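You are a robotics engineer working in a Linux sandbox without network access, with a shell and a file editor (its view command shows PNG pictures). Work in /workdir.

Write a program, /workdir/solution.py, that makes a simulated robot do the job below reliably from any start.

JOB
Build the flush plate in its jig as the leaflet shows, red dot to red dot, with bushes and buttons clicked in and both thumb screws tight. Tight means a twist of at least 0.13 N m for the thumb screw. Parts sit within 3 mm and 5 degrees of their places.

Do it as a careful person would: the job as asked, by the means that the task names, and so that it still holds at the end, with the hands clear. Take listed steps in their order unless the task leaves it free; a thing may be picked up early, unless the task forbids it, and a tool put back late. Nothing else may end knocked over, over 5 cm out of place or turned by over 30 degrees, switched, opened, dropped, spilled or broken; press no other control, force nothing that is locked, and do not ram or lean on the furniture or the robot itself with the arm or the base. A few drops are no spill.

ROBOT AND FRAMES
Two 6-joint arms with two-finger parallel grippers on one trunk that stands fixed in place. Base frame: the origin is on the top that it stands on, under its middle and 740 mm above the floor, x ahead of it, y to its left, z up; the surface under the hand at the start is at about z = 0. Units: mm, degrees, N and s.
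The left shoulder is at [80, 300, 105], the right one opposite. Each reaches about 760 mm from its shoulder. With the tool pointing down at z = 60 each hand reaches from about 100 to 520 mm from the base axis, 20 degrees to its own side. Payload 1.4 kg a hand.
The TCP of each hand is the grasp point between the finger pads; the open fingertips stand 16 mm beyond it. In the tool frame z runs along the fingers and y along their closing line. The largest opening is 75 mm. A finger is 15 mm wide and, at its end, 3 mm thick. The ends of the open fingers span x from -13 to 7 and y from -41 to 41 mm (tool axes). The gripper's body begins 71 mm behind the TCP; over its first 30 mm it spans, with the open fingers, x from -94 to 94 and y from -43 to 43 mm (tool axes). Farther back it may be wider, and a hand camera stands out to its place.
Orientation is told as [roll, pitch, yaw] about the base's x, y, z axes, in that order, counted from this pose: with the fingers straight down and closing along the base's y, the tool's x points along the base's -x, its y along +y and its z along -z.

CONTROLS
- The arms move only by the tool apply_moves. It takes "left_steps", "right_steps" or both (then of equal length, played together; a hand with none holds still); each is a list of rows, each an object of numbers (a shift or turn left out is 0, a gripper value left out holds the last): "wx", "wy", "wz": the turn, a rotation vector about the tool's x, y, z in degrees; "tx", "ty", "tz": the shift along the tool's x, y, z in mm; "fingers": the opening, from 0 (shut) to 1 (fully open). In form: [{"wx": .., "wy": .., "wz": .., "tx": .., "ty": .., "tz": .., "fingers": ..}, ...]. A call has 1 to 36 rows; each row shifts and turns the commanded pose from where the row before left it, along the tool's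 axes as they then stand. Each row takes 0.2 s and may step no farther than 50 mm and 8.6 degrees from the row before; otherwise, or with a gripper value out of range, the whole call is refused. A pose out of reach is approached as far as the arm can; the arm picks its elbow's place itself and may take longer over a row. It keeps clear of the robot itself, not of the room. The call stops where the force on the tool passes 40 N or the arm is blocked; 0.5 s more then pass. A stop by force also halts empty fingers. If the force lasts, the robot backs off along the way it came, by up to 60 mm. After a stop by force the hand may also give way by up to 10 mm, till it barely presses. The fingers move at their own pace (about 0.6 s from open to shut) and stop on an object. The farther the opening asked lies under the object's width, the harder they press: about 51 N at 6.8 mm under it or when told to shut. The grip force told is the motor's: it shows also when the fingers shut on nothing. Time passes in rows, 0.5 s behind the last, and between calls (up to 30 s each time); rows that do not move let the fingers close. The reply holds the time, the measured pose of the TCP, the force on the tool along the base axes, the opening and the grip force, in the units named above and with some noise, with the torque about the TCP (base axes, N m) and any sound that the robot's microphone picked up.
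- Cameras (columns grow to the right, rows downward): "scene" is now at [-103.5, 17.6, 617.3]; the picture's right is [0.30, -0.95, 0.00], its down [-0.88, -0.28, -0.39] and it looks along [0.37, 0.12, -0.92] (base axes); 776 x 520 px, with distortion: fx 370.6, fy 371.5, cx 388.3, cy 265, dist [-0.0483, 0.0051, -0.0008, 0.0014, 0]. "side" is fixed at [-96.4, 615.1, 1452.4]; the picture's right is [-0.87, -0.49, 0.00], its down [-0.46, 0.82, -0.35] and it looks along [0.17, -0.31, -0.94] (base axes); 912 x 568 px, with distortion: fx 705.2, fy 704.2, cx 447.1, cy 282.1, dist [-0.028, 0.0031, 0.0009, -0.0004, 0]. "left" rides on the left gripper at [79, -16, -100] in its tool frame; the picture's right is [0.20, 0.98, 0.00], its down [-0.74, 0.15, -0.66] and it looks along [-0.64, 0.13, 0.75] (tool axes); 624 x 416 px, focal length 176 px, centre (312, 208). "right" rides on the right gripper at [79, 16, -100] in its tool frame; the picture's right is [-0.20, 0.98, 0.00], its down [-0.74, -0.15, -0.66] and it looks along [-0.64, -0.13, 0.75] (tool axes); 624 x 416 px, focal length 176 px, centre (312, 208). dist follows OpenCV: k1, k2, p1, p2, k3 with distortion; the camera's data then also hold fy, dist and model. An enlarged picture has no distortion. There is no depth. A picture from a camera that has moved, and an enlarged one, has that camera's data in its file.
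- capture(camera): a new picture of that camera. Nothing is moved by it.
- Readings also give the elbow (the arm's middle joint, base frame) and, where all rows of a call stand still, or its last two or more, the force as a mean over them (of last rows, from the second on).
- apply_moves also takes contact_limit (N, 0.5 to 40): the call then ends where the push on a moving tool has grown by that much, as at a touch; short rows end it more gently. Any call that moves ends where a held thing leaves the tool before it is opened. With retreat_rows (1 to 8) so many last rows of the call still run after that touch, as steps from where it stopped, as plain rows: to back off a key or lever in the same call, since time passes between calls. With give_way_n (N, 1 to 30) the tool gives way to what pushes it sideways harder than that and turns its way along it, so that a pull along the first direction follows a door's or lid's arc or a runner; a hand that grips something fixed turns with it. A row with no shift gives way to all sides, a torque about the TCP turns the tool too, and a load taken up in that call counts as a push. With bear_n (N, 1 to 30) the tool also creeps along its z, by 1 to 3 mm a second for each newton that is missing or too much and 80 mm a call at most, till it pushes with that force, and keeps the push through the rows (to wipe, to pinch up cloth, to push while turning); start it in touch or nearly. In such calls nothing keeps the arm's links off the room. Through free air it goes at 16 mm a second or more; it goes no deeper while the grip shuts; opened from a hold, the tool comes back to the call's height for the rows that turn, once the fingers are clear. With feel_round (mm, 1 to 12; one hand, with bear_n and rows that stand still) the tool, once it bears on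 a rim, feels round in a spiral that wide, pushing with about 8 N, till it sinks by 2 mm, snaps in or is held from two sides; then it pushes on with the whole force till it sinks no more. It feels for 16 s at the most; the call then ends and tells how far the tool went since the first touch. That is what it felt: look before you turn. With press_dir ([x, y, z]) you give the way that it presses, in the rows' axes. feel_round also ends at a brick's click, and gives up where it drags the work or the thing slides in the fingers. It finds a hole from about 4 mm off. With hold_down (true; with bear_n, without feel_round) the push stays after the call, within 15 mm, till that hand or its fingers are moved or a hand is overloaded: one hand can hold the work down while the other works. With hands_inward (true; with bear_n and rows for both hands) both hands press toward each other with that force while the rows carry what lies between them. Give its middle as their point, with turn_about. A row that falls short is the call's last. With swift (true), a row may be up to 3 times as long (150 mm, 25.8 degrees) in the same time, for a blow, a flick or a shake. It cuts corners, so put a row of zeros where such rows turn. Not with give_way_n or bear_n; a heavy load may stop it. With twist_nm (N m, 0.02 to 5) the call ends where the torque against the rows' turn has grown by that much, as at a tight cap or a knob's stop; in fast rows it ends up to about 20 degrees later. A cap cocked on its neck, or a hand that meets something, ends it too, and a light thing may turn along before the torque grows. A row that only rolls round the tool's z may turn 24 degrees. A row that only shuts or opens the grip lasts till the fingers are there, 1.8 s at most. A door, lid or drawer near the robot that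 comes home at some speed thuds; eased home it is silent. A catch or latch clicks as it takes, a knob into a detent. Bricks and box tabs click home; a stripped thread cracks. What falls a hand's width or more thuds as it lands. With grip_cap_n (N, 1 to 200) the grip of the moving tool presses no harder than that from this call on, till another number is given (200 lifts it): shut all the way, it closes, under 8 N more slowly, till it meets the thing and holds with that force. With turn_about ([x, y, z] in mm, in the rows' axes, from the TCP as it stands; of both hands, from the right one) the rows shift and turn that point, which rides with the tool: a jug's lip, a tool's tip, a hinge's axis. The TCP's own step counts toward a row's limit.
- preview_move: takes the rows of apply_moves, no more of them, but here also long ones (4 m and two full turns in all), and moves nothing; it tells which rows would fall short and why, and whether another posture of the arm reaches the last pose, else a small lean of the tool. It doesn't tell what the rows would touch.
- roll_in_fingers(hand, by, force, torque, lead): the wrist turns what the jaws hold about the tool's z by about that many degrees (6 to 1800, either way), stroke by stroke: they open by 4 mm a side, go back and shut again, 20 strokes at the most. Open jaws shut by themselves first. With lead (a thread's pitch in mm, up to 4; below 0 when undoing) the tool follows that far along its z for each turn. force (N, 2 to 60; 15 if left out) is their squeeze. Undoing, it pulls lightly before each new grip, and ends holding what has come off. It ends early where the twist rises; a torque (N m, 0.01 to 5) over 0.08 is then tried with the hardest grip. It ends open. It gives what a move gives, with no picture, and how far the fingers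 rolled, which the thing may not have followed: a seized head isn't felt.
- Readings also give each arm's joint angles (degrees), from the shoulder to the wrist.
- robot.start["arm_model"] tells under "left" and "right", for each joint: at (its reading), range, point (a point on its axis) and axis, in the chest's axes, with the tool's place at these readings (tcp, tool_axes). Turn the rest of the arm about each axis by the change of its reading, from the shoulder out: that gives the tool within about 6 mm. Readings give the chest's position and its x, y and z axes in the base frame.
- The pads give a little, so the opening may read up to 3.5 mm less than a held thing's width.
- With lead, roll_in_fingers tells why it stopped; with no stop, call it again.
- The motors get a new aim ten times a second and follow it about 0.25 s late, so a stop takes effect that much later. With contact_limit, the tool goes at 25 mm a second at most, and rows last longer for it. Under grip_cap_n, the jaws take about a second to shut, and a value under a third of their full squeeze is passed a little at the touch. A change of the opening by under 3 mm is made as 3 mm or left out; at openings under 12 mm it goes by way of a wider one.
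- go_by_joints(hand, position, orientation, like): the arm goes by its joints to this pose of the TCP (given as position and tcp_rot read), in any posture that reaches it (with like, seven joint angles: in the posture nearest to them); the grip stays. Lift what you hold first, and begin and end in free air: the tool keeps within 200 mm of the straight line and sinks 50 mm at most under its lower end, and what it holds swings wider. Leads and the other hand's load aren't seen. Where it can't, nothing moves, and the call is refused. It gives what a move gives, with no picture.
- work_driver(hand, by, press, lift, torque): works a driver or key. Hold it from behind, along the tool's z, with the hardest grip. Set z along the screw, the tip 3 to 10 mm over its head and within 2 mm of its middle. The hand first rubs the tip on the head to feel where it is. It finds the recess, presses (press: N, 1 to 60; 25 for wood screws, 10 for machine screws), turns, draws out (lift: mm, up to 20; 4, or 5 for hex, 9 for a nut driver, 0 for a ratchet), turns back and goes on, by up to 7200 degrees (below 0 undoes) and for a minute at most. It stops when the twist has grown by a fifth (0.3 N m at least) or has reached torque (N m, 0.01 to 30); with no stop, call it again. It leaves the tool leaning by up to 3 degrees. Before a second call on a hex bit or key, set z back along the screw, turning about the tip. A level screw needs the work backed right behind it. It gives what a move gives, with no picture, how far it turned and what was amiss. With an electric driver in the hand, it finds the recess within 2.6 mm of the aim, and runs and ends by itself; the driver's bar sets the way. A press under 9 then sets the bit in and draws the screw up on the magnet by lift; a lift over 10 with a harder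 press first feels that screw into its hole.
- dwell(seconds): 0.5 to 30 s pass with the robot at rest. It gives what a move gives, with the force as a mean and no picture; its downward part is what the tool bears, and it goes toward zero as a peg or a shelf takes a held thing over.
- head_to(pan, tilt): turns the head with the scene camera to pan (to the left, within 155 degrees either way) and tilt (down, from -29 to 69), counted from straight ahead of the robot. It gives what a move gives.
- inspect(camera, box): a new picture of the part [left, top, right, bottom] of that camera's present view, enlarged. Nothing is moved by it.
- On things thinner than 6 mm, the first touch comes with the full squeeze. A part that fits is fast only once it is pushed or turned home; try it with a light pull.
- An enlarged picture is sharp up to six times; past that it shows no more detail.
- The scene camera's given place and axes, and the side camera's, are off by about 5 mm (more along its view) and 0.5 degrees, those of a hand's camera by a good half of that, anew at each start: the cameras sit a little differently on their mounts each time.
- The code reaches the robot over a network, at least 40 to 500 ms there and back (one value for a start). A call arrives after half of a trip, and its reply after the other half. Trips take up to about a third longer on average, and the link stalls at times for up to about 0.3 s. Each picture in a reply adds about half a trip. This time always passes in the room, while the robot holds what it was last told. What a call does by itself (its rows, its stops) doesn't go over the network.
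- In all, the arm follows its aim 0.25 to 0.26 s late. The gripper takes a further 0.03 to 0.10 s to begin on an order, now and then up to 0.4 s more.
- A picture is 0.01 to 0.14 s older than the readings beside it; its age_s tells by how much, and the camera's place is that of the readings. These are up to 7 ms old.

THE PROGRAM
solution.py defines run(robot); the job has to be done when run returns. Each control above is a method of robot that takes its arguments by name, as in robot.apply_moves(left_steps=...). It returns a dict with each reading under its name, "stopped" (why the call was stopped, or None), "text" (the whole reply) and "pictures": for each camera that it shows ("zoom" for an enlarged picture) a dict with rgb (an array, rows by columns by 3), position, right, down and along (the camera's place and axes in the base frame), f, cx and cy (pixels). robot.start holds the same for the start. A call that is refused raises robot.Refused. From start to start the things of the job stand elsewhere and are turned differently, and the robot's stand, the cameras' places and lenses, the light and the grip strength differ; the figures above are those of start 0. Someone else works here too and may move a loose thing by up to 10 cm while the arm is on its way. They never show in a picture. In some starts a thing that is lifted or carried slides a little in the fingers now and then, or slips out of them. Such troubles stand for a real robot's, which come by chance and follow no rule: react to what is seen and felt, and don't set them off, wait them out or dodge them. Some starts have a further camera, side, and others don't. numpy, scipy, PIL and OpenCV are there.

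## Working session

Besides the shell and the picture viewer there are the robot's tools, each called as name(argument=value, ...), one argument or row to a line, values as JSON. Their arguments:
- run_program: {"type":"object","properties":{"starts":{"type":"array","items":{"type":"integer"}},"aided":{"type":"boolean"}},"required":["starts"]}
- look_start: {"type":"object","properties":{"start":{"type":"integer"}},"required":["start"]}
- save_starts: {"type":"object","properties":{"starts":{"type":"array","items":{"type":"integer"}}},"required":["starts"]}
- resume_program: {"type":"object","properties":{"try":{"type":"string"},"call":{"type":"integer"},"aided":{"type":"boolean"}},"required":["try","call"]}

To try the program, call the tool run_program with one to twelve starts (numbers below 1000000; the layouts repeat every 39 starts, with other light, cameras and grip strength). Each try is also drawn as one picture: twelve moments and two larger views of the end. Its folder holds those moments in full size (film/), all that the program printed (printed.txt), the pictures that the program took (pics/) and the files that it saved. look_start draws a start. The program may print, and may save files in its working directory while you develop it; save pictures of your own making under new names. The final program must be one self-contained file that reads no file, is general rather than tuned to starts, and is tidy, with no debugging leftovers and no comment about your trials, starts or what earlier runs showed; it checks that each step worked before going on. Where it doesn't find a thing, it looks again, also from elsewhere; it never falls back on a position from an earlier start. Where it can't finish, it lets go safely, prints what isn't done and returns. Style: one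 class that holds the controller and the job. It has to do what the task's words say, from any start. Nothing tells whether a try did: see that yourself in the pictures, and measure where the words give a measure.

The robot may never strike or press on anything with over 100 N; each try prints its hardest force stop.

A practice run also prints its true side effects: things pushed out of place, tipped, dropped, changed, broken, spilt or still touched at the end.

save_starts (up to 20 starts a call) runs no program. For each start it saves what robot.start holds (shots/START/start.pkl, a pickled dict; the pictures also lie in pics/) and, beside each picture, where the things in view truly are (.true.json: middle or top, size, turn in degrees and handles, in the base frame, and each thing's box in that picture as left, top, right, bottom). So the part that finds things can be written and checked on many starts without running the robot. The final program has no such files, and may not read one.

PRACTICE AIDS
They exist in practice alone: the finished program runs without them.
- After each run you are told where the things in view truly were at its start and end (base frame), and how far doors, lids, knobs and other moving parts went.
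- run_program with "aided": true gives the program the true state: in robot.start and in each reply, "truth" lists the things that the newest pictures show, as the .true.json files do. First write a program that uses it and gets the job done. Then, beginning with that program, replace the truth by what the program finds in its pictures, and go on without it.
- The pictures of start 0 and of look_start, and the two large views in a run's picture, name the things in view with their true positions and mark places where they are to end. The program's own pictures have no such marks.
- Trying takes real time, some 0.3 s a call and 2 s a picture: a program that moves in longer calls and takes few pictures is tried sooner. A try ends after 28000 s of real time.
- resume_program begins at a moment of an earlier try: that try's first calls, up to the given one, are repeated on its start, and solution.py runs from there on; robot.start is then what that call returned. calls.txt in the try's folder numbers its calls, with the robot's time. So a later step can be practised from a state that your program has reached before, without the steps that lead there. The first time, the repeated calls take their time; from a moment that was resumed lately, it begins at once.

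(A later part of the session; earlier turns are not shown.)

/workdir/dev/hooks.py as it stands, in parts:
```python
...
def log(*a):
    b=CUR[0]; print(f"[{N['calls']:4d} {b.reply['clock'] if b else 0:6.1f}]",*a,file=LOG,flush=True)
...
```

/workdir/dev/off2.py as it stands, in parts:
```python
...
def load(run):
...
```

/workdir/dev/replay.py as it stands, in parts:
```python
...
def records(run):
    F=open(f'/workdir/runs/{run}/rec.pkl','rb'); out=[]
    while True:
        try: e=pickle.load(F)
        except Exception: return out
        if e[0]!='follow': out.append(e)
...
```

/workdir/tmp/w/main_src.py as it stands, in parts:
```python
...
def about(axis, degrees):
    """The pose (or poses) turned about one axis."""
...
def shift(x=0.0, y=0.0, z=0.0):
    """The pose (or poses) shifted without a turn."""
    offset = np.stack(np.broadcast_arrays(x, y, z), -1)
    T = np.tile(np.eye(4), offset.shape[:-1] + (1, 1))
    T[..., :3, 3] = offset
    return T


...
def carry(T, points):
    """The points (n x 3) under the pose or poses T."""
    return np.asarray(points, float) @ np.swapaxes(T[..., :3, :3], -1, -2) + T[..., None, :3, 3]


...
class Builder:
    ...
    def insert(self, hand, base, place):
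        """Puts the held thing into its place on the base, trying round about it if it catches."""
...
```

View /workdir/v/m.png

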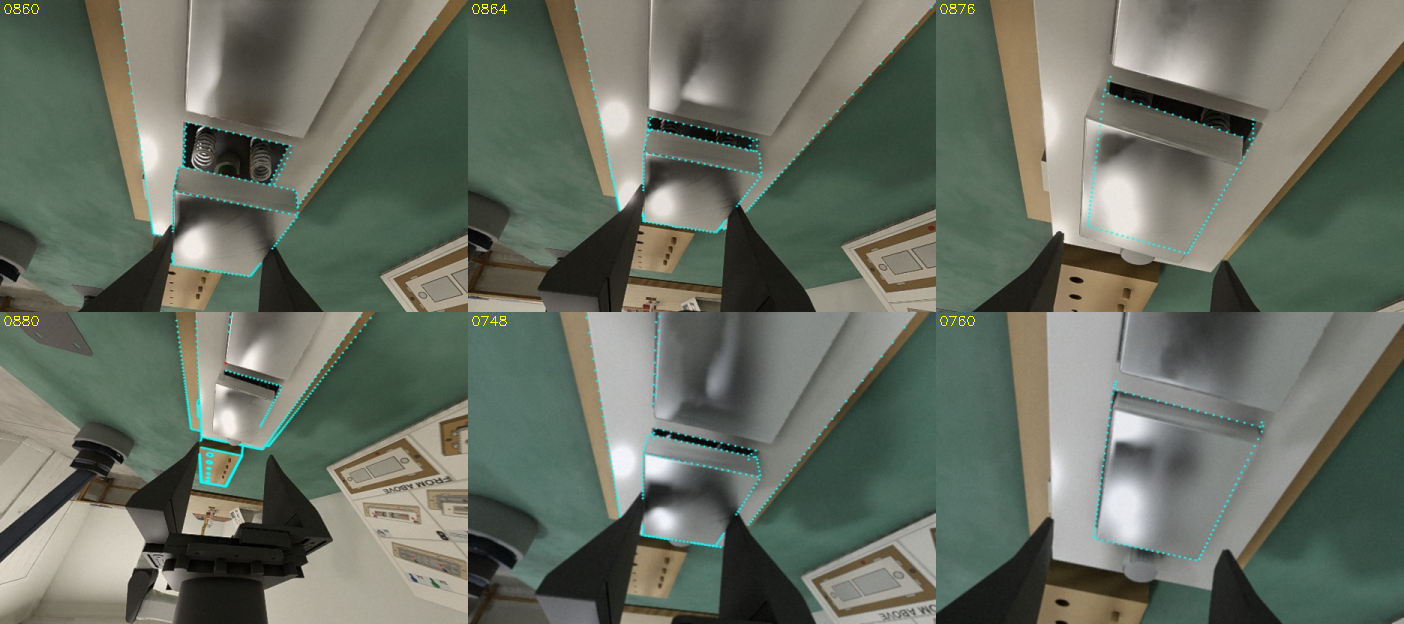

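```bash
cd /workdir/tmp/w; cat > s7.py <<'E'
import sys,re; sys.path.insert(0,'/workdir/dev')
from replay import *
for s in (164,165,172,175,178,180,185,189,192,193):
    run=f'042_start{s}'; R=records(run); L=open(f'/workdir/runs/{run}/log.txt').read().split('\n')
    n=[int(l[1:5]) for l in L if 'SINK small' in l or 'SINK large' in l]
    first=[int(l[1:5]) for l in L if 'STEP fit large' in l][0]
    seen={}
    for k,kw,r in R[first-40:n[-1]]:
        if 'truth' in r:
            T=r['truth'] if isinstance(r['truth'],list) else r['truth']['things']
            fr=[u for u in T if u['name']=='back frame']
            if fr: F=shift(*fr[0]['centre'][:2])@about(Z,fr[0]['yaw'])
            for u in T:
                if u['name']=='spring' and fr:
                    p=carry(inv(F),[u['centre']])[0]; seen[(p[0]>10,p[1]>0)]=(p.round(1).tolist(),u['tilt'])
    print(s,[l[15:].split(' True')[0][5:10]+('+' if 'True' in l else '-')+l.split(']')[1].split()[-1] for l in L if 'SINK small' in l or 'SINK large' in l],[seen[k] for k in sorted(seen)])
E
python3 s7.py; grep -E "TRUTH (small|large)|SINK (small|large)" /workdir/runs/042_start178/log.txt | cut -c1-130; sed -n '/^\[ 99[0-9]/,/SINK large/p' /workdir/runs/042_start178/log.txt | grep apply | cut -c1-120 | head -14
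```

```text
164 ['arge +8.6', 'mall +8.'] [([-14.0, -19.0, 37.0], 0), ([-14.0, 17.0, 37.0], 0), ([39.0, -19.0, 37.0], 0), ([40.0, 17.0, 37.0], 0)]
165 ['arge +8.9', 'mall +8.5'] [([-14.0, -18.0, 37.0], 0), ([-14.0, 18.0, 37.0], 0), ([40.0, -18.0, 37.0], 0), ([40.0, 18.0, 37.0], 0)]
172 ['arge +8.6', 'mall +10.4'] [([-13.0, -18.0, 37.0], 0), ([-13.0, 18.0, 37.0], 0), ([41.0, -18.0, 37.0], 0), ([40.0, 17.0, 38.0], 5)]
175 ['arge +8.2', 'mall -10.3', 'mall +7.7'] [([-15.0, -18.0, 37.0], 0), ([-15.0, 18.0, 37.0], 0), ([40.0, -17.0, 37.0], 0), ([39.0, 18.0, 37.0], 0)]
178 ['arge -10.9', 'arge +9.', 'mall -10.7', 'mall -10.9', 'mall -8.7', 'mall +9.1'] [([-13.4, -17.7, 37.0], 0), ([-13.4, 17.7, 37.0], 0), ([41.0, -18.4, 37.0], 0), ([41.0, 18.4, 37.0], 0)]
180 ['arge +8.4', 'mall +8.4'] [([-13.0, -19.0, 37.0], 0), ([-14.0, 17.0, 37.0], 0), ([41.0, -18.0, 37.0], 0), ([40.0, 19.0, 37.0], 0)]
185 ['arge +9.6', 'mall +9.2'] [([-13.0, -18.0, 37.0], 0), ([-13.0, 18.0, 37.0], 0), ([41.0, -17.0, 37.0], 0), ([41.0, 18.0, 37.0], 0)]
189 ['arge +7.8', 'mall +10.9'] [([-13.0, -19.0, 37.0], 0), ([-14.0, 18.0, 37.0], 0), ([40.0, -19.0, 37.0], 0), ([40.0, 18.0, 37.0], 0)]
192 ['arge +8.1', 'mall +10.'] [([-14.0, -18.0, 37.0], 0), ([-13.0, 18.0, 37.0], 0), ([40.0, -18.0, 37.0], 0), ([40.0, 18.0, 37.0], 0)]
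193 ['arge +8.1', 'mall +8.9'] [([-13.0, -18.0, 37.0], 0), ([-13.0, 17.0, 37.0], 0), ([41.0, -19.0, 37.0], 0), ([41.0, 17.0, 37.0], 0)]
[ 987 1487.9] TRUTH large button l est-true [ 0.6  0.2 -0.7] deep 0.8 side 0.6 tilt 1  0.9 
[ 989 1490.0] TRUTH large button l est-true [ 0.5  0.3 -0.5] deep 0.7 side 0.3 tilt 0  0.7 
[ 996 1500.1] SINK large button False from [ 0.9  0.7 10.9] to [-0.6  5.5  7.9] early 1.0
[1000 1502.7] TRUTH large button l est-true [0.6 1.3 0.1] deep 1.3 side 0.7 tilt 3  2.7 
[1003 1506.1] SINK large button True from [-0.7  0.2  9. ] to [0.1 0.1 2. ] early 1.0
[1024 1527.6] TRUTH small button l est-true [-0.2 -0.3 -0.1] deep -0.2 side 0.3 tilt 1  2.0 
[1026 1529.8] TRUTH small button l est-true [-0.7  0.3 -0.5] deep 0.2 side 0.9 tilt 1  0.8 
[1033 1540.1] SINK small button False from [-0.4 -0.  10.7] to [-2.5  4.7  8.7] early 1.0
[1036 1541.8] TRUTH small button l est-true [0.1 0.1 0.3] deep -0.1 side 0.4 tilt 1  0.4 
[1043 1552.0] SINK small button False from [ 0.1  0.6 10.9] to [-2.   3.   7.3] early 1.0
[1046 1553.7] TRUTH small button l est-true [-0.8  0.2 -0.1] deep -0.2 side 0.9 tilt 2  0.9 
[1052 1562.9] SINK small button False from [-0.7 -1.1  8.7] to [-1.5 -0.5  5.7] early 1.0
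[1054 1563.7] TRUTH small button l est-true [0.7 1.5 0.1] deep 1.2 side 1.2 tilt 2  1.0 
[1057 1567.2] SINK small button True from [-0.1 -1.5  9.1] to [1.9 0.2 2. ] early 1.0
[ 990 1490.0]   apply l 1   -> [433.8 226.3  80.3] F [ 3.  -2.7  3. ] w 57.7 35.0  
[ 991 1491.2]   apply l 1   -> [433.6 225.2  80.1] F [ 0.1 -0.7  3.8] w 57.7 34.7  
[ 992 1492.1]   apply l 1   -> [434.  225.7  79.8] F [ 0.6 -0.9  4.9] w 57.7 35.1  
[ 993 1492.9]   apply l 1   -> [433.5 225.7  79.5] F [-0.7 -0.5  4.9] w 57.7 35.1  
[ 994 1493.8]   apply l 1   -> [434.4 225.9  79.5] F [ 1.5 -2.7  6.9] w 57.7 34.7  
[ 995 1494.6]   apply l 4   -> [434.5 225.1  77.8] F [ 0.2 -0.8  8.3] w 57.7 34.9  
[ 996 1496.0]   apply l 17   -> [432.7 230.7  76.4] F [-0.5  0.8  6.8] w 57.7 34.4  
[ 997 1500.1]   apply l 1   -> [432.3 226.4  76.6] F [-4.4  2.1  0.1] w 57.7 34.5  
[ 998 1500.9]   apply l 1   -> [433.5 223.7  76. ] F [-2.6  1.4 -0.4] w 57.7 34.4  
[ 999 1501.8]   apply l 1   -> [433.6 223.5  76.9] F [-0.7  1.6 -1.1] w 57.7 34.8  
[1001 1502.7]   apply l 1   -> [433.5 223.7  75. ] F [ 2.4 -1.5  1. ] w 57.7 34.9  
[1002 1503.8]   apply l 1   -> [433.1 224.6  77.7] F [-1.2  1.2 -1.7] w 57.7 34.6  
[1003 1504.7]   apply l 4   -> [433.8 224.5  70.8] F [0.2 0.3 1.1] w 57.7 34.2  
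```

```bash
cd /workdir; ls runs/042_start172/pics | wc -l; python3 - <<'E'
import cv2,glob,json
for f in sorted(glob.glob('/workdir/shots/16/pics/*.true.json'))[:1]:
    for t in json.load(open(f))['things']:
        if 'button' in t['name'] or 'spring' in t['name']: print(t)
E
ls v | head -80 | tr '\n' ' '
```

```text
640
{'name': 'spring', 'centre': [304.0, 55.0, 45.0], 'size': [14.0, 14.0, 31.0], 'yaw': -90.0, 'tilt': 0, 'foot_top_z': [30.0, 61.0]}
{'name': 'spring', 'centre': [304.0, 15.0, 45.0], 'size': [14.0, 14.0, 31.0], 'yaw': -90.0, 'tilt': 0, 'foot_top_z': [30.0, 61.0]}
{'name': 'spring', 'centre': [304.0, -25.0, 45.0], 'size': [14.0, 14.0, 31.0], 'yaw': -90.0, 'tilt': 0, 'foot_top_z': [30.0, 61.0]}
{'name': 'spring', 'centre': [304.0, -65.0, 45.0], 'size': [14.0, 14.0, 31.0], 'yaw': -90.0, 'tilt': 0, 'foot_top_z': [30.0, 61.0]}
{'name': 'large button', 'centre': [463.0, 332.0, 8.0], 'size': [109.0, 59.0, 16.0], 'yaw': 106.0, 'tilt': 0, 'foot_top_z': [0.0, 16.0], 'box': [289, 175, 370, 218]}
{'name': 'small button', 'centre': [393.0, -96.0, 8.0], 'size': [75.0, 59.0, 16.0], 'yaw': -96.0, 'tilt': 0, 'foot_top_z': [0.0, 16.0]}
a.png b.png cal6.pkl f00.png f01.png f02.png f03.png framecams.pkl m.png m0.png m1.png m2.png m22.png nb.png out.png 
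```

```bash
cd /workdir; sed -n '/STEP tighten/,/STEP review/p' runs/042_start178/log.txt | grep -E "STEP|DONE|twist|see . screw" | cut -c1-230 | sed -e 's/{.twist_nm.: 0.16}//' | awk 'NR<=6 || /stopped|DONE|STEP/ || (NR>22 && NR<34)' | head -40; grep -hE "DONE tighten" runs/042_start*/log.txt | cut -c15-100
```

```text
[ 796 1039.8] STEP tighten screw
[ 802 1052.4] see l screw  OK sup 0.72 seen 0.97 chi 3.5 d [ 0.5 -1.1 -0.6  0.5 -0.1 -0.3] [488.5 281.3  54.3] tilt 0.5 yaw -137.9
[ 805 1055.6]   apply l 33   -> [490.8 279.6  68. ] F [ 5.  -1.7  1.7] w 21.1 15.1  
[ 809 1075.9] see l screw  OK sup 0.76 seen 0.86 chi 3.2 d [-0.3 -0.5 -1.4  0.4  0.1 -0.2] [488.7 281.5  54.1] tilt 0.7 yaw -138.2
[ 812 1078.7]   apply l 33   -> [490.1 277.7  67.9] F [ 2.7 -0.2  0.6] w 21.1 15.3  
[ 816 1100.6] see l screw  OK sup 0.76 seen 0.95 chi 3.7 d [-0.3  0.7 -1.5  0.3  0.1 -0.2] [489.  281.3  52.9] tilt 0.9 yaw -138.4
[ 842 1178.8]   apply l 33   -> [487.8 283.4  67.1] F [5.7 0.5 2. ] w 20.1 60.0 stopped in row 7 (left hand): the torque grew by the amount asked; the commanded pose is now the measured one {'stopped in row 7 (le
[ 864 1235.6]   apply l 33   -> [489.  280.3  66. ] F [-4.9  2.2 -2.1] w 20.5 59.5 stopped in row 29 (left hand): the torque grew by the amount asked; the commanded pose is now the measured one {'stopped in row 2
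[ 879 1279.3]   apply l 33   -> [488.5 281.8  67.6] F [ 1.1 -0.2  0.6] w 20.5 59.6 stopped in row 5 (left hand): the torque grew by the amount asked; the commanded pose is now the measured one {'stopped in row 5 
[ 883 1284.1] see l screw  OK sup 0.75 seen 0.77 chi 1.1 d [ 0.1 -0.8 -1.7 -0.1  0.  -0.1] [488.8 280.3  48.3] tilt 1.2 yaw -139.5
[ 887 1287.3]   apply l 33   -> [488.9 282.   66.3] F [5.3 1.1 1.6] w 20.5 59.4 stopped in row 10 (left hand): the torque grew by the amount asked; the commanded pose is now the measured one {'stopped in row 10 (
[ 891 1295.0] see l screw  OK sup 0.70 seen 0.94 chi 0.7 d [-0.1 -1.2 -1.  -0.1 -0.   0. ] [488.8 280.3  48.6] tilt 1.1 yaw -139.5
[ 892 1297.2] DONE tighten screw True [ 0.3  0.1 -5.4] tilt 0.9 yaw -3.9
[ 892 1297.2] STEP tighten screw
[ 897 1301.4] see l screw  OK sup 0.68 seen 0.97 chi 4.4 d [ 0.3 -0.7 -1.   0.5 -0.3  0.4] [326.1 121.   53.2] tilt 0.3 yaw -136.4
[ 901 1305.8]   apply l 33   -> [323.8 108.1  68. ] F [ 0.6 -1.1  1.1] w 21.1 14.7  
[ 905 1325.7] see l screw  OK sup 0.76 seen 0.95 chi 4.3 d [ 0.5 -0.4 -1.1  0.3  0.  -1.1] [326.1 121.   52.7] tilt 0.4 yaw -137.3
[ 908 1328.7]   apply l 33   -> [323.5 107.2  68. ] F [ 1.5 -1.1  0.8] w 20.8 15.5  
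[ 912 1348.9] see l screw  OK sup 0.77 seen 0.95 chi 0.6 d [ 0.1 -0.3 -0.9  0.1 -0.1 -0. ] [325.9 120.9  52.1] tilt 0.5 yaw -137.3
[ 938 1423.5]   apply l 33   -> [322.2 112.5  64.2] F [ 0.3  0.1 -0.8] w 20.5 59.9 stopped in row 20 (left hand): the torque grew by the amount asked; the commanded pose is now the measured one {'stopped in row 2
[ 945 1441.0]   apply l 33   -> [323.3 111.6  64.5] F [1.  0.5 0.6] w 20.5 59.6 stopped in row 19 (left hand): the torque grew by the amount asked; the commanded pose is now the measured one {'stopped in row 19 (
[ 950 1457.1] DONE tighten screw True [ 0.2 -0.6 -4.4] tilt 0.5 yaw -2.2
[ 950 1457.1] STEP review 
DONE tighten screw True [-0.5  0.3 -6.2] tilt 0.5 yaw -0.3
DONE tighten screw True [-0.6 -0.2 -6. ] tilt 0.8 yaw -0.2
DONE tighten screw True [ 0.1  0.6 -6.5] tilt 0.9 yaw -0.4
DONE tighten screw True [ 0.6  0.8 -6. ] tilt 0.9 yaw 2.2
DONE tighten screw True [-0.5 -0.4 -6.9] tilt 0.9 yaw -3.7
DONE tighten screw True [-0.3 -0.7 -5.9] tilt 1.2 yaw 0.0
DONE tighten screw True [-0.3 -0.2 -5.4] tilt 1.2 yaw -0.8
DONE tighten screw True [-0.2 -0.  -5.8] tilt 1.0 yaw -0.2
DONE tighten screw True [ 0.3  0.1 -5.4] tilt 0.9 yaw -3.9
DONE tighten screw True [ 0.2 -0.6 -4.4] tilt 0.5 yaw -2.2
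DONE tighten screw True [ 0.2  0.2 -6.1] tilt 1.2 yaw 1.7
DONE tighten screw True [-0.1 -0.5 -5.9] tilt 1.1 yaw 0.2
DONE tighten screw True [-0.5  0.7 -5.5] tilt 1.0 yaw -2.9
DONE tighten screw True [-0.4 -0.7 -5.7] tilt 1.0 yaw -1.5
DONE tighten screw True [ 0.4  0.3 -6.2] tilt 0.8 yaw -1.7
DONE tighten screw True [ 0.6  0.2 -5.7] tilt 0.9 yaw -2.7
DONE tighten screw True [ 0.3  0.3 -6.7] tilt 1.1 yaw 0.7
DONE tighten screw True [ 0.4  0.4 -6.3] tilt 0.8 yaw -2.2
DONE tighten screw True [-0.  -0.4 -5.9] tilt 1.3 yaw -2.4
DONE tighten screw True [-0.4  0.3 -6.2] tilt 1.0 yaw -1.8
```

```bash
cd /workdir; ls; wc -l src/*; cat dev/head.txt; cat dev/build.py; cat dev/ed.py
```

```text
dev
pics
runs
shots
solution.py
src
start0
tmp
v
   148 src/a_head.py
   172 src/b_robot.py
   208 src/c_parts.py
   204 src/d_vision.py
   434 src/e_class.py
   358 src/f_move.py
   465 src/g_job.py
  1989 total
import os; os.environ['OPENBLAS_NUM_THREADS']='1'; os.environ['OMP_NUM_THREADS']='1'
import sys; sys.path.insert(0,'/workdir/dev')
from hooks import *
import glob
def source(): return ''.join(open(f).read() for f in sorted(glob.glob('/workdir/src/[a-z]_*.py')))
if __name__=='__main__': open('/workdir/dev/main.py','w').write(source())
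import glob
def sub(old,new,count=1):
    hits=[f for f in sorted(glob.glob('/workdir/src/*.py')) if old in open(f).read()]
    assert len(hits)==1,(hits,old[:80])
    s=open(hits[0]).read(); assert s.count(old)==count,(s.count(old),old[:80])
    open(hits[0],'w').write(s.replace(old,new))
```

```bash
cd /workdir; cat src/a_head* src/b_robot* src/c_parts*
```

```text
"""Builds the flush plate in its jig with a two-armed robot.

Every part has a solid model. The models are fitted to the edges in the
pictures, and one Kalman filter keeps the poses of the parts together with the
errors of the arms and the cameras. Grasps and paths are planned against a
height map of what has been found. Lengths are in mm, angles in degrees, and a
pose is a 4 x 4 matrix.
"""
from itertools import product
from types import SimpleNamespace

import cv2
import numpy as np
from numpy.linalg import cholesky, inv, norm
from scipy.ndimage import gaussian_filter1d
from scipy.spatial import ConvexHull
from scipy.spatial.transform import Rotation

X, Y, Z = 0, 1, 2


# Poses

def about(axis, degrees):
    """The pose (or poses) turned about one axis."""
    angle = np.radians(np.asarray(degrees, float))
    i, j = (axis + 1) % 3, (axis + 2) % 3
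    T = np.tile(np.eye(4), angle.shape + (1, 1))
    T[..., i, i] = T[..., j, j] = np.cos(angle)
    T[..., j, i], T[..., i, j] = np.sin(angle), -np.sin(angle)
    return T


def shift(x=0.0, y=0.0, z=0.0):
    """The pose (or poses) shifted without a turn."""
    offset = np.stack(np.broadcast_arrays(x, y, z), -1)
    T = np.tile(np.eye(4), offset.shape[:-1] + (1, 1))
    T[..., :3, 3] = offset
    return T


def pose(position, rotation):
    T = shift(*position)
    T[:3, :3] = rotation
    return T


def from_twist(twist):
    """The pose of a twist: a shift followed by a rotation vector."""
    return pose(twist[:3], Rotation.from_rotvec(twist[3:], degrees=True).as_matrix())


def to_twist(T):
    return np.r_[T[:3, 3], Rotation.from_matrix(T[:3, :3]).as_rotvec(degrees=True)]


def adjoint(T):
    """Carries a small twist from the frame T into the frame that T is given in."""
    R = T[:3, :3]
    return np.block([[R, np.radians(np.cross(T[:3, 3], R.T).T)], [np.zeros((3, 3)), R]])


def carry(T, points):
    """The points (n x 3) under the pose or poses T."""
    return np.asarray(points, float) @ np.swapaxes(T[..., :3, :3], -1, -2) + T[..., None, :3, 3]


def from_segment(points, start, end):
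    """Distances of points from the line segment between start and end."""
    line = end - start
    share = np.clip(((points - start) * line).sum(-1) / (line * line).sum(-1), 0, 1)
    return norm(points - start - share[..., None] * line, axis=-1)


# Solid models: unions of convex solids, each given by its corners

def box(x0, x1, y0, y1, z0, z1):
    return np.array(list(product((x0, x1), (y0, y1), (z0, z1))), float)


def lathe(profile, x=0.0, y=0.0, sides=24):
    """A round solid about a vertical axis, from (radius, height) pairs."""
    angle = np.arange(sides) * 2 * np.pi / sides
    ring = np.c_[np.cos(angle), np.sin(angle), 0 * angle] * 2 / (1 + np.cos(np.pi / sides))
    return np.vstack([radius * ring + (x, y, z) for radius, z in profile])


def capsule(start, end, radius):
    corners = np.array([c for c in product((-1, 0, 1), repeat=3) if any(c)])
    ball = radius * corners / norm(corners, axis=1)[:, None]
    return np.vstack([ball + start, ball + end])


def planes_of(solid):
    planes = ConvexHull(solid).equations
    return planes[np.unique(np.round(planes, 3) + 0.0, axis=0, return_index=True)[1]]


def model_of(solids, rings=(), step=4.0):
    """Samples the edges of the solids and of level circles (x, y, z, radius).

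    An edge sample holds its point, its direction, the normals of its two
    faces, whether it is sharp, and its weight.
    """
    rows = []
    for solid in solids:
        hull = ConvexHull(solid)
        for i, k in product(range(len(hull.neighbors)), range(3)):
            j = hull.neighbors[i, k]
            one, other = hull.equations[[i, j], :3]
            if j > i and one @ other < 0.9999:
                a, b = solid[np.delete(hull.simplices[i], k)]
                length = norm(b - a)
                count = max(1, round(length / step))
                tail = np.r_[(b - a) / length, one, other, one @ other < 0.85, min(1, length / step)]
                rows += [np.r_[a + (b - a) * (n + 0.5) / count, tail] for n in range(count)]
    edges = np.array(rows)
    hulls = [planes_of(solid) for solid in solids]
    for hull, (one, other) in product(hulls, ((6, 9), (9, 6))):
        probe = edges[:, :3] + 0.2 * edges[:, one:one + 3] - 0.1 * edges[:, other:other + 3]
        edges = edges[(probe @ hull[:, :3].T + hull[:, 3]).max(1) > 0]
    rows = list(edges)
    for x, y, z, radius in rings:
        for a in np.linspace(0, 2 * np.pi, max(12, round(2 * np.pi * radius / step)), endpoint=False):
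            c, s = np.cos(a), np.sin(a)
            rows.append(np.r_[x + radius * c, y + radius * s, z, -s, c, 0, 0, 0, 1, 0, 0, 1, 1, 1])
    corners = np.vstack(solids)
    middle = (corners.min(0) + corners.max(0)) / 2
    return SimpleNamespace(solids=solids, hulls=hulls, edges=np.array(rows), corners=corners,
                           middle=middle, radius=norm(corners - middle, axis=1).max(), rings=rings)


def hidden(points, eye, hulls):
    """Which points lie behind one of the hulls, as seen from the eye."""
    result = np.zeros(len(points), bool)
    for hull in hulls:
        near = points @ hull[:, :3].T + hull[:, 3] + 0.15
        far = hull[:, :3] @ eye + hull[:, 3] + 0.15
        if (far < 0).all():
            continue
        with np.errstate(divide="ignore", invalid="ignore"):
            crossing = near / (near - far)
        enter = np.where((near > 0) & (far <= 0), crossing, 0).max(1)
        leave = np.where((near <= 0) & (far > 0), crossing, 1).min(1)
        result |= (enter < leave) & ~((near > 0) & (far > 0)).any(1)
    return result


# The robot

HANDS = ("left", "right")
OTHER = {"left": "right", "right": "left"}
SIDE = {"left": 1, "right": -1}
BASE = {hand: np.array([60.0, 300.0 * side, 105.0]) for hand, side in SIDE.items()}
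ROOT = {hand: shift(*place) for hand, place in BASE.items()}
DOWN = about(Y, 180)
TOOL = DOWN @ shift(44, 0, 166.2)
# Each joint: its place in the link before it, its axis, and its angle at zero.
JOINTS = (((0, 0, 0), Z, 0), ((20, 0, 0), Y, 0), ((0, 0, 264), Y, -90),
          ((245, 0, 60), Y, -90), ((0, 0, -74), X, 0), ((0, 0, 0), Z, 0))
LIMITS = np.array([(-146, 146), (-88, 118), (28, 175), (-84, 84), (-86, 86), (-118, 118)], float)
# The posture in which the tool's position is read best.
HOME = np.array([0, 18, 90, 72, 0, 0], float)
# How far each joint trails its command through friction, and its stiffness in N mm a degree.
DRAG = np.array([0.13, 0.3, 0.25, 0.27, 0.32, 0.3])
STIFFNESS = np.repeat([1400.0, 175.0], 3)
MAST = np.array([(0, 0, 0), (-155, 0, 600)], float)
FULL_OPENING = 75.0
FINGER_TIP = 14.3
# A finger's sections: z, the x of its slanted back, and the y of its two faces.
FINGER = ((FINGER_TIP, -5.1, 0.1, 2.9), (-2.1, -19, 0.1, 5.45), (-13.8, -29.7, 0.9, 7.6),
          (-36.1, -49.5, 2.2, 16.7), (-68, -82, 3.5, 26))
PALM = box(-94, 12, -48, 48, -130, -68)
# Balls (x, y, z, radius) that enclose the open hand, its camera and the wrist.
HAND_BALLS = np.array([(5, 44, -5, 15), (5, -44, -5, 15), (-9, 46, -57, 29), (-9, -46, -57, 29),
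                       (-66, 29, -76, 42), (-66, -29, -76, 42), (-10, 0, -95, 46),
                       (82, -17, -116, 26), (-48, 0, -168, 50)], float)


def nearer_hand(point):
    return "left" if point[Y] > 0 else "right"


def reach_to(points):
    """How far the points lie from the nearer arm's axis."""
    return np.min([norm(points[..., :2] - BASE[hand][:2], axis=-1) for hand in HANDS], 0)


def raised(hand, poses, height):
    """Tool poses raised by so much; close to the arm's own base they also draw away from it."""
    away = poses[..., :2, 3] - BASE[hand][:2]
    reach = norm(away, axis=-1)
    share = np.clip(1.2 * (height - 25), 0, np.maximum(160 - reach, 0)) / reach
    return shift(share * away[..., X], share * away[..., Y], height) @ poses


def frames_of(root, joints):
    """The poses of the six links and of the tool of the arm at the root, for one posture or many."""
    T, frames = root, []
    for n, (place, axis, zero) in enumerate(JOINTS):
        T = T @ shift(*place) @ about(axis, joints[..., n] + zero)
        frames.append(T)
    return frames + [T @ TOOL]


def joints_for(root, tool):
    """The elbow-up posture for a tool pose (or poses); NaN where it is too far."""
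    wrist = inv(root) @ tool @ inv(TOOL)
    x, y, z = np.moveaxis(wrist[..., :3, 3], -1, 0)
    swing = np.degrees(np.arctan2(y, x))
    R = about(Z, -swing) @ wrist
    pitch = np.arctan2(R[..., 0, 2], R[..., 2, 2])
    out, up = np.hypot(x, y) - 20 + 74 * np.sin(pitch), z + 74 * np.cos(pitch)
    span = np.hypot(out, up)
    cosine = (264 ** 2 + span ** 2 - 245 ** 2 - 60 ** 2) / (2 * 264 * span)
    lean = np.arctan2(out, up) - np.arccos(np.where(np.abs(cosine) < 1, cosine, np.nan))
    forearm = np.arctan2(264 * np.cos(lean) - up, out - 264 * np.sin(lean)) + np.arctan2(60, 245)
    rest = (lean, forearm - lean + np.pi / 2, pitch - forearm + np.pi / 2,
            -np.arcsin(np.clip(R[..., 1, 2], -1, 1)), np.arctan2(R[..., 1, 0], R[..., 1, 1]))
    return np.stack([swing, *np.degrees(rest)], -1)


def swings_of(frames, T):
    """The twist in the frame T for one degree of each joint, by columns."""
    return np.array([adjoint(inv(T) @ frame)[:, 3 + axis] for frame, (_, axis, _) in zip(frames, JOINTS)]).T


def rows_of(twists):
    """The rows for these steps of a tool, split where they are too long."""
    rows = []
    for twist in twists:
        parts = int(max(norm(twist[:3]) / 49.5, norm(twist[3:]) / 8.55)) + 1
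        rows += [dict(zip(("tx", "ty", "tz", "wx", "wy", "wz"), (twist / parts).tolist())) for _ in range(parts)]
    return rows


def pressing(hand, joints, force):
    """The posture to aim for, so that the soft joints push the tool straight down with that force."""
    frames = frames_of(ROOT[hand], joints)
    levers = [np.cross(frame[..., :3, axis], (frames[6] - frame)[..., :3, 3])[..., Z]
              for frame, (_, axis, _) in zip(frames, JOINTS)]
    return joints - force * np.stack(levers, -1) / STIFFNESS


def finger_lines(side, opening):
    """A finger's corners, by section from the tip back, by back or front edge, by face."""
    return np.array([[[(x, side * (opening / 2 + y), z) for y in (inner, outer)] for x in (back, 6.3)]
                     for z, back, inner, outer in FINGER])


def fingers_of(opening):
    """The solids of both fingers, those at the tips first."""
    return [finger_lines(side, opening)[n:n + 2].reshape(-1, 3) for n in range(4) for side in (1, -1)]


def camera_housing(hand):
    return box(50, 108, -16 * SIDE[hand] - 22, -16 * SIDE[hand] + 22, -135, -85)


def finger_points(opening):
    """Points that cover the outlines of both fingers, closest together at the tips."""
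    points = []
    for side, face in product((1, -1), (0, 0.5, 1)):
        lines = finger_lines(side, opening)
        outline = lines[:, :, 0] * (1 - face) + lines[:, :, 1] * face
        points.append(np.linspace(*outline[0], 5))
        for n in range(2 if face == 0.5 else 0, 4):
            points += list(np.linspace(outline[n], outline[n + 1], (7, 5, 7, 8)[n])[1:])
    return np.vstack(points)


def pushers_for(opening, rolls, lift, height):
    """Tool poses in which the fingers, so far off the floor, push along x on a thing that begins at the origin."""
    turns = np.array([about(Y, slant) @ about(X, lean) @ DOWN @ about(Z, roll)
                      for slant, lean, roll in product(range(-60, 61, 6), range(-60, 61, 10), rolls)])
    turns = turns[turns[:, Z, Z] < -0.45]
    points = carry(turns, finger_points(opening))
    lowest = points[..., Z].min(1)
    section = np.where(points[..., Z:] < lowest[:, None, None] + max(height - lift, 4), points, np.nan)
    low, high = np.nanmin(section, 1), np.nanmax(section, 1)
    return shift(-high[:, X], -(low + high)[:, Y] / 2, lift - lowest) @ turns


def body_points(hand):
    """Points that cover the edges of the palm and of the camera's housing."""
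    return model_of([PALM, camera_housing(hand)], step=14).edges[:, :3]


def balls_of(hand, frames, opening=FULL_OPENING):
    """The centres and radii of balls that enclose the hand, the forearm and the upper arm."""
    shoulder, elbow, wrist = (frame[..., None, :3, 3] for frame in frames[1:4])
    share = np.linspace(0, 1, 5)[:, None]
    balls = HAND_BALLS[:, :3] * (1, SIDE[hand], 1)
    balls[:4, Y] -= np.sign(balls[:4, Y]) * (FULL_OPENING - opening) / 2
    centres = carry(frames[6], balls), wrist + share * (elbow - wrist), elbow + share[1:4] * (shoulder - elbow)
    return np.concatenate(centres, -2), np.r_[HAND_BALLS[:, 3], 45, 42, 42, 50, 55, 45, 40, 40]


def arm_solids(hand, joints):
    """Solids that generously cover an arm without its fingers."""
    frames = frames_of(ROOT[hand], joints)
    shoulder, elbow, wrist, hub = (frame[:3, 3] for frame in frames[1:5])
    foot = BASE[hand] * (1, 1, 0)
    return [box(-38, 38, -103, 103, 0, 4) + foot, lathe([(46, 0), (50, 125)], *foot[:2], 12),
            capsule(shoulder, elbow, 48), capsule(elbow, elbow + 0.25 * (wrist - elbow), 66),
            capsule(elbow, wrist, 52), capsule(wrist, hub, 50),
            carry(frames[6], box(-100, 15, -60, 60, -170, -64)), carry(frames[6], camera_housing(hand))]


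def own_clearance(frames, centres, radii):
    """How far the hand keeps from its own upper arm and both arms' bases, and the whole arm from the mast."""
    n = len(HAND_BALLS)
    beyond = np.array([np.abs(centres[..., :n, :] - (46.5, y, 0)) - (19, 65, 55) for y in (-300, 300)])
    base = norm(np.maximum(beyond, 0), axis=-1).min(0) - 29.5
    upper_arm = from_segment(centres[..., :n, :], *(f[..., None, :3, 3] for f in frames[1:3])) - 36
    foot = from_segment(centres, np.array([0, 0, -20.0]), np.array([0, 0, 41.0])) - 51
    mast = np.minimum(from_segment(centres, *MAST) - 30, foot)
    return np.minimum((np.minimum(base, upper_arm) - radii[:n]).min(-1), (mast - radii).min(-1))


# The parts. In the frame's axes x runs from the large compartment, by the red dot, to the small one.

JIG_TOP, RACK_TOP, FLOOR, PLATE_TOP = 18.0, 30.0, 4.0, 14.0
PEGS = list(product((-14, 40), (-18, 18)))
RACK_PEGS = [(x, 24) for x in (-100, -60, -20, 20)]


def jig_model():
    solids = [box(-160, 160, -80, 80, 0, JIG_TOP)]
    stop = [(out, JIG_TOP + up) for out, up in ((0, 0), (0, 7), (4, 11), (12, 11), (12, 0))]
    for a, b in product((-1, 1), repeat=2):
        solids.append(np.array([(100 * a + d, b * (50.6 + out), z) for d in (-12, 12) for out, z in stop]))
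        solids.append(np.array([(a * (130.6 + out), 30 * b + d, z) for d in (-9, 9) for out, z in stop]))
    return model_of(solids, [(62, 0, JIG_TOP, 9), (-62, 0, JIG_TOP, 9), (-60, -66, JIG_TOP, 5.4)])


def rack_model():
    holes = [(-100 + 40 * n, -24, RACK_TOP, 6.6 if n < 2 else 3.7) for n in range(6)]
    pegs = [lathe([(4.3, RACK_TOP), (4.3, RACK_TOP + 11), (2.2, RACK_TOP + 15)], x, y, 12) for x, y in RACK_PEGS]
    model = model_of([box(-125, 125, -48, 48, 0, RACK_TOP)] + pegs, holes, 3)
    model.edges = model.edges[model.edges[:, Z] <= RACK_TOP]
    return model


def frame_model():
    solids = [box(-130, 130, -50, 50, 0, FLOOR), box(13.5, 20.5, -46, 46, 0, 22)]
    solids += [lathe([(4.3, 0), (4.3, 15), (2.2, 19)], x, y, 16) for x, y in PEGS]
    rings = [(-60, -34, FLOOR, 5)]
    for a in (-1, 1):
        solids += [box(-130, 130, 46 * a, 50 * a, 0, 22), box(126 * a, 130 * a, -46, 46, 0, 22),
                   box(94.6 * a, 98.6 * a, -26, 26, 0, 22), lathe([(8, 0), (8, 22)], 114 * a)]
        rings += [(62 * a, 0, FLOOR, 6.5), (114 * a, 0, 22, 3.2)]
        for b in (-1, 1):
            solids.append(box(78 * a, 92 * a, 7 * b, 12 * b, 0, 25))
            prong = ((3, 25), (3, 30), (5.7, 33), (7, 33), (7, 25))
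            solids += [np.array([(85 * a + c * out, b * y, z) for y in (7, 12) for out, z in prong]) for c in (-1, 1)]
    return model_of(solids, rings, 3)


def plate_model():
    solids = [box(-135, -98, -30, 30, 6, 14), box(12, 22, -30, 30, 6, 14), box(98, 135, -30, 30, 6, 14)]
    for a in (-1, 1):
        solids += [box(-135, 135, 30 * a, 51 * a, 6, 14), box(-135, 135, 51 * a, 55 * a, 0, 14),
                   box(131 * a, 135 * a, -51, 51, 0, 14)]
    return model_of(solids, [(114, 0, 14, 3.7), (-114, 0, 14, 3.7)])


def grasps_of(points, headings, width, tilts, depths, cost=0.0):
    """Tool poses in a part's frame that pinch it at a point, so far above the finger tips.

    The tool closes level, across the heading, and tilts about its closing line.
    """
    grasps = []
    for point, heading, tilt, depth, side in product(points, headings, tilts, depths, (0.5, 3.0)):
        T = shift(*point) @ about(Z, heading) @ DOWN @ about(Y, tilt) @ shift(-side, 0, depth - FINGER_TIP)
        grasps.append(SimpleNamespace(T=T, width=width, cost=cost + 0.2 * (max(depths) - depth) + 0.1 * side))
    return grasps


def pierces(points, model):
    return any(((points @ hull[:, :3].T + hull[:, 3]).max(1) < 0).any() for hull in model.hulls)


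def set_down(model, T):
    """The pose T, shifted so that the model stands on the origin."""
    return shift(*-carry(T, [model.middle])[0, :2], -carry(T, model.corners)[:, Z].min()) @ T


def kind_of(model, colour, rests, grasps=(), spins=1, entry=0, early=0, squeeze=30, support=0.45, merit=0.66,
            hangs=False, leans=(), dot=None, mirror=None):
    """A kind of part.

    rests: the ways it can lie on a level surface; spins: its symmetry about z;
    entry: how far it goes straight down into its place; early: how far above
    its place it may be let go; squeeze: the grip in N; support: the share of
    its edges that a picture of it shows at least; merit: how well a picture
    has to fit it to be recognised; hangs: whether it can stand with its shank
    in a hole; leans: the tilts at which it may lean on an edge; dot: where its
    red dot is; mirror: its top face, if that mirrors the table when it lies.
    """
    grasps = [grasp for grasp in grasps if not pierces(carry(grasp.T, finger_points(grasp.width + 1.5)), model)]
    rests, leans = [set_down(model, T) for T in rests], [set_down(model, about(Y, tilt)) for tilt in leans]
    return SimpleNamespace(model=model, colour=colour, rests=rests, spins=about(Z, np.arange(0, 360, 360 / spins)),
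                           grasps=np.array([g.T for g in grasps]), widths=np.array([g.width for g in grasps]),
                           costs=np.array([g.cost for g in grasps]), entry=entry, early=early, squeeze=squeeze,
                           support=support, merit=merit, hangs=hangs, leans=leans, dot=dot, mirror=mirror)


def all_kinds():
    up, over, lying = np.eye(4), about(Y, 180), about(Y, 90)
    some, any_tilt = np.arange(-45, 46, 7.5), np.arange(-180, 180, 7.5)
    across, along = (0, 180), (90, 270)
    bush = model_of([lathe([(8.96, 0.05), (8.96, 9.93)]), lathe([(4.6, -8), (6, -5), (6, 0)])], [(0, 0, 8.5, 3.5)], 1.5)
    bush.hulls[0] = planes_of(lathe([(9, 0), (9, 8.5)]))
    rod = model_of([lathe([(6.92, 0.1), (6.92, 8.85)]), lathe([(1.4, -26), (3, -23), (3, 0)], sides=16)], step=1.5)
    screw = model_of([lathe([(11.1, 0), (11.1, 10.4), (10.7, 11.3), (9.9, 12)]),
                      lathe([(1.4, -18), (3, -16), (3, 0)], sides=16)], step=1.5)
    spring = model_of([lathe([(5.8, 0), (6.3, 1.2), (6.3, 29.4)])], [(0, 0, 29.6, 5)], 1.5)
    pins = carry(about(X, 90), lathe([(2.3, -12), (2.3, 12)], sides=16))
    rocker = model_of([box(-33.1, 4.7, -5.9, 5.9, -4.42, 4.4), pins], step=1.5)
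    kinds = {
        "jig": kind_of(jig_model(), "wood", [up], dot=(-60, -66, JIG_TOP)),
        "rack": kind_of(rack_model(), "wood", [up]),
        "frame": kind_of(frame_model(), "grey", [up],
                         grasps_of([(17, 0, 16)], along, 7, some, (7,))
                         + grasps_of([(-3, -48, 16), (-3, 48, 16)], across, 4, some, (6,), 3),
                         entry=12, squeeze=60, dot=(-60, -34, FLOOR)),
        "plate": kind_of(plate_model(), "grey", [up],
                         grasps_of([(17, 0, 10)], along, 10, some, (5,))
                         + grasps_of(product((-35, 0, 17), (-42.5, 42.5), (9,)), across, 25, some, (5,), 3),
                         entry=14, squeeze=60),
        "bush": kind_of(bush, "grey", [up, over, lying], grasps_of([(0, 0, 7.5)], (0,), 18, any_tilt, (3, 4)),
                        spins=24, entry=8, squeeze=60, hangs=True),
        "rocker": kind_of(rocker, "orange", [up],
                          grasps_of([(-21, 0, 2.5), (-26, 0, 2.5)], across, 12, some, (2, 3.5, 5))
                          + grasps_of([(-14.2, 0, 2.5)], along, 38, some, (2, 3.5, 5), 2), entry=8, merit=0.55),
        "spring": kind_of(spring, "grey", [up, lying], grasps_of([(0, 0, 26)], (0,), 14, any_tilt, (3.5, 5)),
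                          spins=24, entry=15, early=5, squeeze=20, support=0.35),
        "screw": kind_of(screw, "grey", [lying, over],
                         grasps_of([(0, 0, 6)], (0,), 22, any_tilt, (3.5, 5.5))
                         + grasps_of([(0, 0, -9)], (0,), 6, any_tilt, (3.5, 5), 1.5),
                         spins=24, entry=12, early=4, support=0.35, merit=0.53, hangs=True, leans=(35, 55), mirror=lathe([(10, 12)])),
    }
    for colour in ("blue", "green"):
        kinds[colour + " rod"] = kind_of(
            rod, colour, [about(Y, 80), over],
            grasps_of([(0, 0, 4.5)], (0,), 14, any_tilt, (2.5, 3.5, 5))
            + grasps_of([(0, 0, -9)], (0,), 6, any_tilt, (2, 3.5), 1.5),
            spins=24, entry=26, early=12, merit=0.55, hangs=True, leans=(35, 55))
    for size, half in (("large", 54.1), ("small", 37.1)):
        kinds[size + " button"] = kind_of(
            model_of([box(-half, half, -29.1, 29.1, 0.2, 15.7)], step=3), "grey", [up],
            grasps_of([(0, 0, 13)], (0,), 59, some, (3, 4.5)), spins=2, entry=7, early=2, squeeze=40)
    return kinds


def rests_of(rests, kind, step=10):
    """These poses of a part at the origin, turned in steps of so many degrees."""
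    poses = []
    for rest in rests:
        period = 360 / len(kind.spins) if abs(rest[Z, Z]) > 0.9 else 360
        poses += list(about(Z, np.arange(0, period if period > 90 else 1, step)) @ rest)
    return poses


def resting(kind, sideways=50.0, turn=30.0):
    """The doubt of a part's pose on a level surface."""
    tilt = np.degrees(0.4 / kind.model.radius)
    return sideways, sideways, 0.3, tilt, tilt, turn


def first_doubt(kind, T):
    """The doubt of a part that has just been found at T, where it may be leaning on something."""
    return (50, 50, 1.5, 10, 10, 30) if 0.4 < T[Z, Z] < 0.95 else resting(kind)


KINDS = all_kinds()
# Kinds that look alike from afar are told apart together, the big ones first.
BIG = (("jig", "rack"), ("frame", "plate", "large button", "small button"))
SMALL = (("rocker",), ("blue rod",), ("green rod",), ("bush", "screw", "spring"))
# The leaflet's stages: in each, the parts, what they go into, and their places there.
LEAFLET = ([("frame", "jig", shift(z=JIG_TOP))],
           [("bush", "frame", shift(x, 0, FLOOR)) for x in (-62, 62)],
           [("blue rod", "frame", shift(-62, 0, FLOOR + 10)), ("green rod", "frame", shift(62, 0, FLOOR + 10))],
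           [("rocker", "frame", about(Z, turn) @ shift(85, 0, 27.5)) for turn in (180, 0)],
           [("spring", "frame", shift(x, y, FLOOR)) for x, y in PEGS],
           [("plate", "frame", shift(z=16))],
           [("screw", "plate", shift(x, 0, PLATE_TOP + 6)) for x in (-114, 114)],
           [("large button", "plate", shift(-43, 0, 7)), ("small button", "plate", shift(60, 0, 7))])
# The parts that click home: the height of their top, and how far apart the fingers press on it.
CLICKS = {"bush": (10, 8), "large button": (16, 30), "small button": (16, 30)}

# The maps of the room, seen from above.
CELL = 5
ROOM_X, ROOM_Y = np.arange(-500, 1100, CELL), np.arange(-1300, 1300, CELL)
CORNER = np.array([ROOM_X[0], ROOM_Y[0]])


def read_map(grid, points, cell=1):
    """The values of a map of the room under the points."""
    at = np.rint(np.nan_to_num(points[..., :2] - CORNER) / cell).astype(int)
    return grid[np.clip(at[..., Y], 0, grid.shape[0] - 1), np.clip(at[..., X], 0, grid.shape[1] - 1)]


def disc(diameter):
    return cv2.getStructuringElement(cv2.MORPH_ELLIPSE, (diameter // CELL | 1,) * 2)


SLACK = (0.3, 0.3, 0.35, 0.5, 0.5, 0.5)
PICTURE_NOISE = (0.12, 0.12, 0.12, 0.05, 0.05, 0.05)
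IN_HAND = (0.7, 0.3, 0.7, 1.2, 1.5, 1.2)
SLIDE = (0.3, 0.3, 0.3, 0.5, 0.5, 0.5)
SLIP = (3, 0.3, 3, 1, 8, 1)
NUDGE = (2, 2, 0, 0, 0, 0.7)
PLAY = (0.4, 0.4, 0, 0, 0, 0.15)
DEPTH_DOUBT = 0.015
DETOUR = 2.5
LEAFLET_LEAN = 0.42
TWIST = 0.16
HOVER = 55
PECKS = ((0, 0), (2, 0), (-2, 0), (0, 1.5), (0, -1.5), (4, 0), (-4, 0), (2.5, 2), (-2.5, -2), (2.5, -2), (-2.5, 2))
PARKING = (62, 5)
# Pushing with the edges of both fingers or with the back of one: the opening, the tool's rolls,
# the share of the thing's height that the finger tips keep over the floor, and a cost.
PUSHERS = ((8, (0, 180), 0, 0), (0, (90, 270), 0, 0.5), (0, (90, 270), 0.6, 1.5))
FOLDED = np.array([0, -35, 120, 70, 0, 0], float)
```

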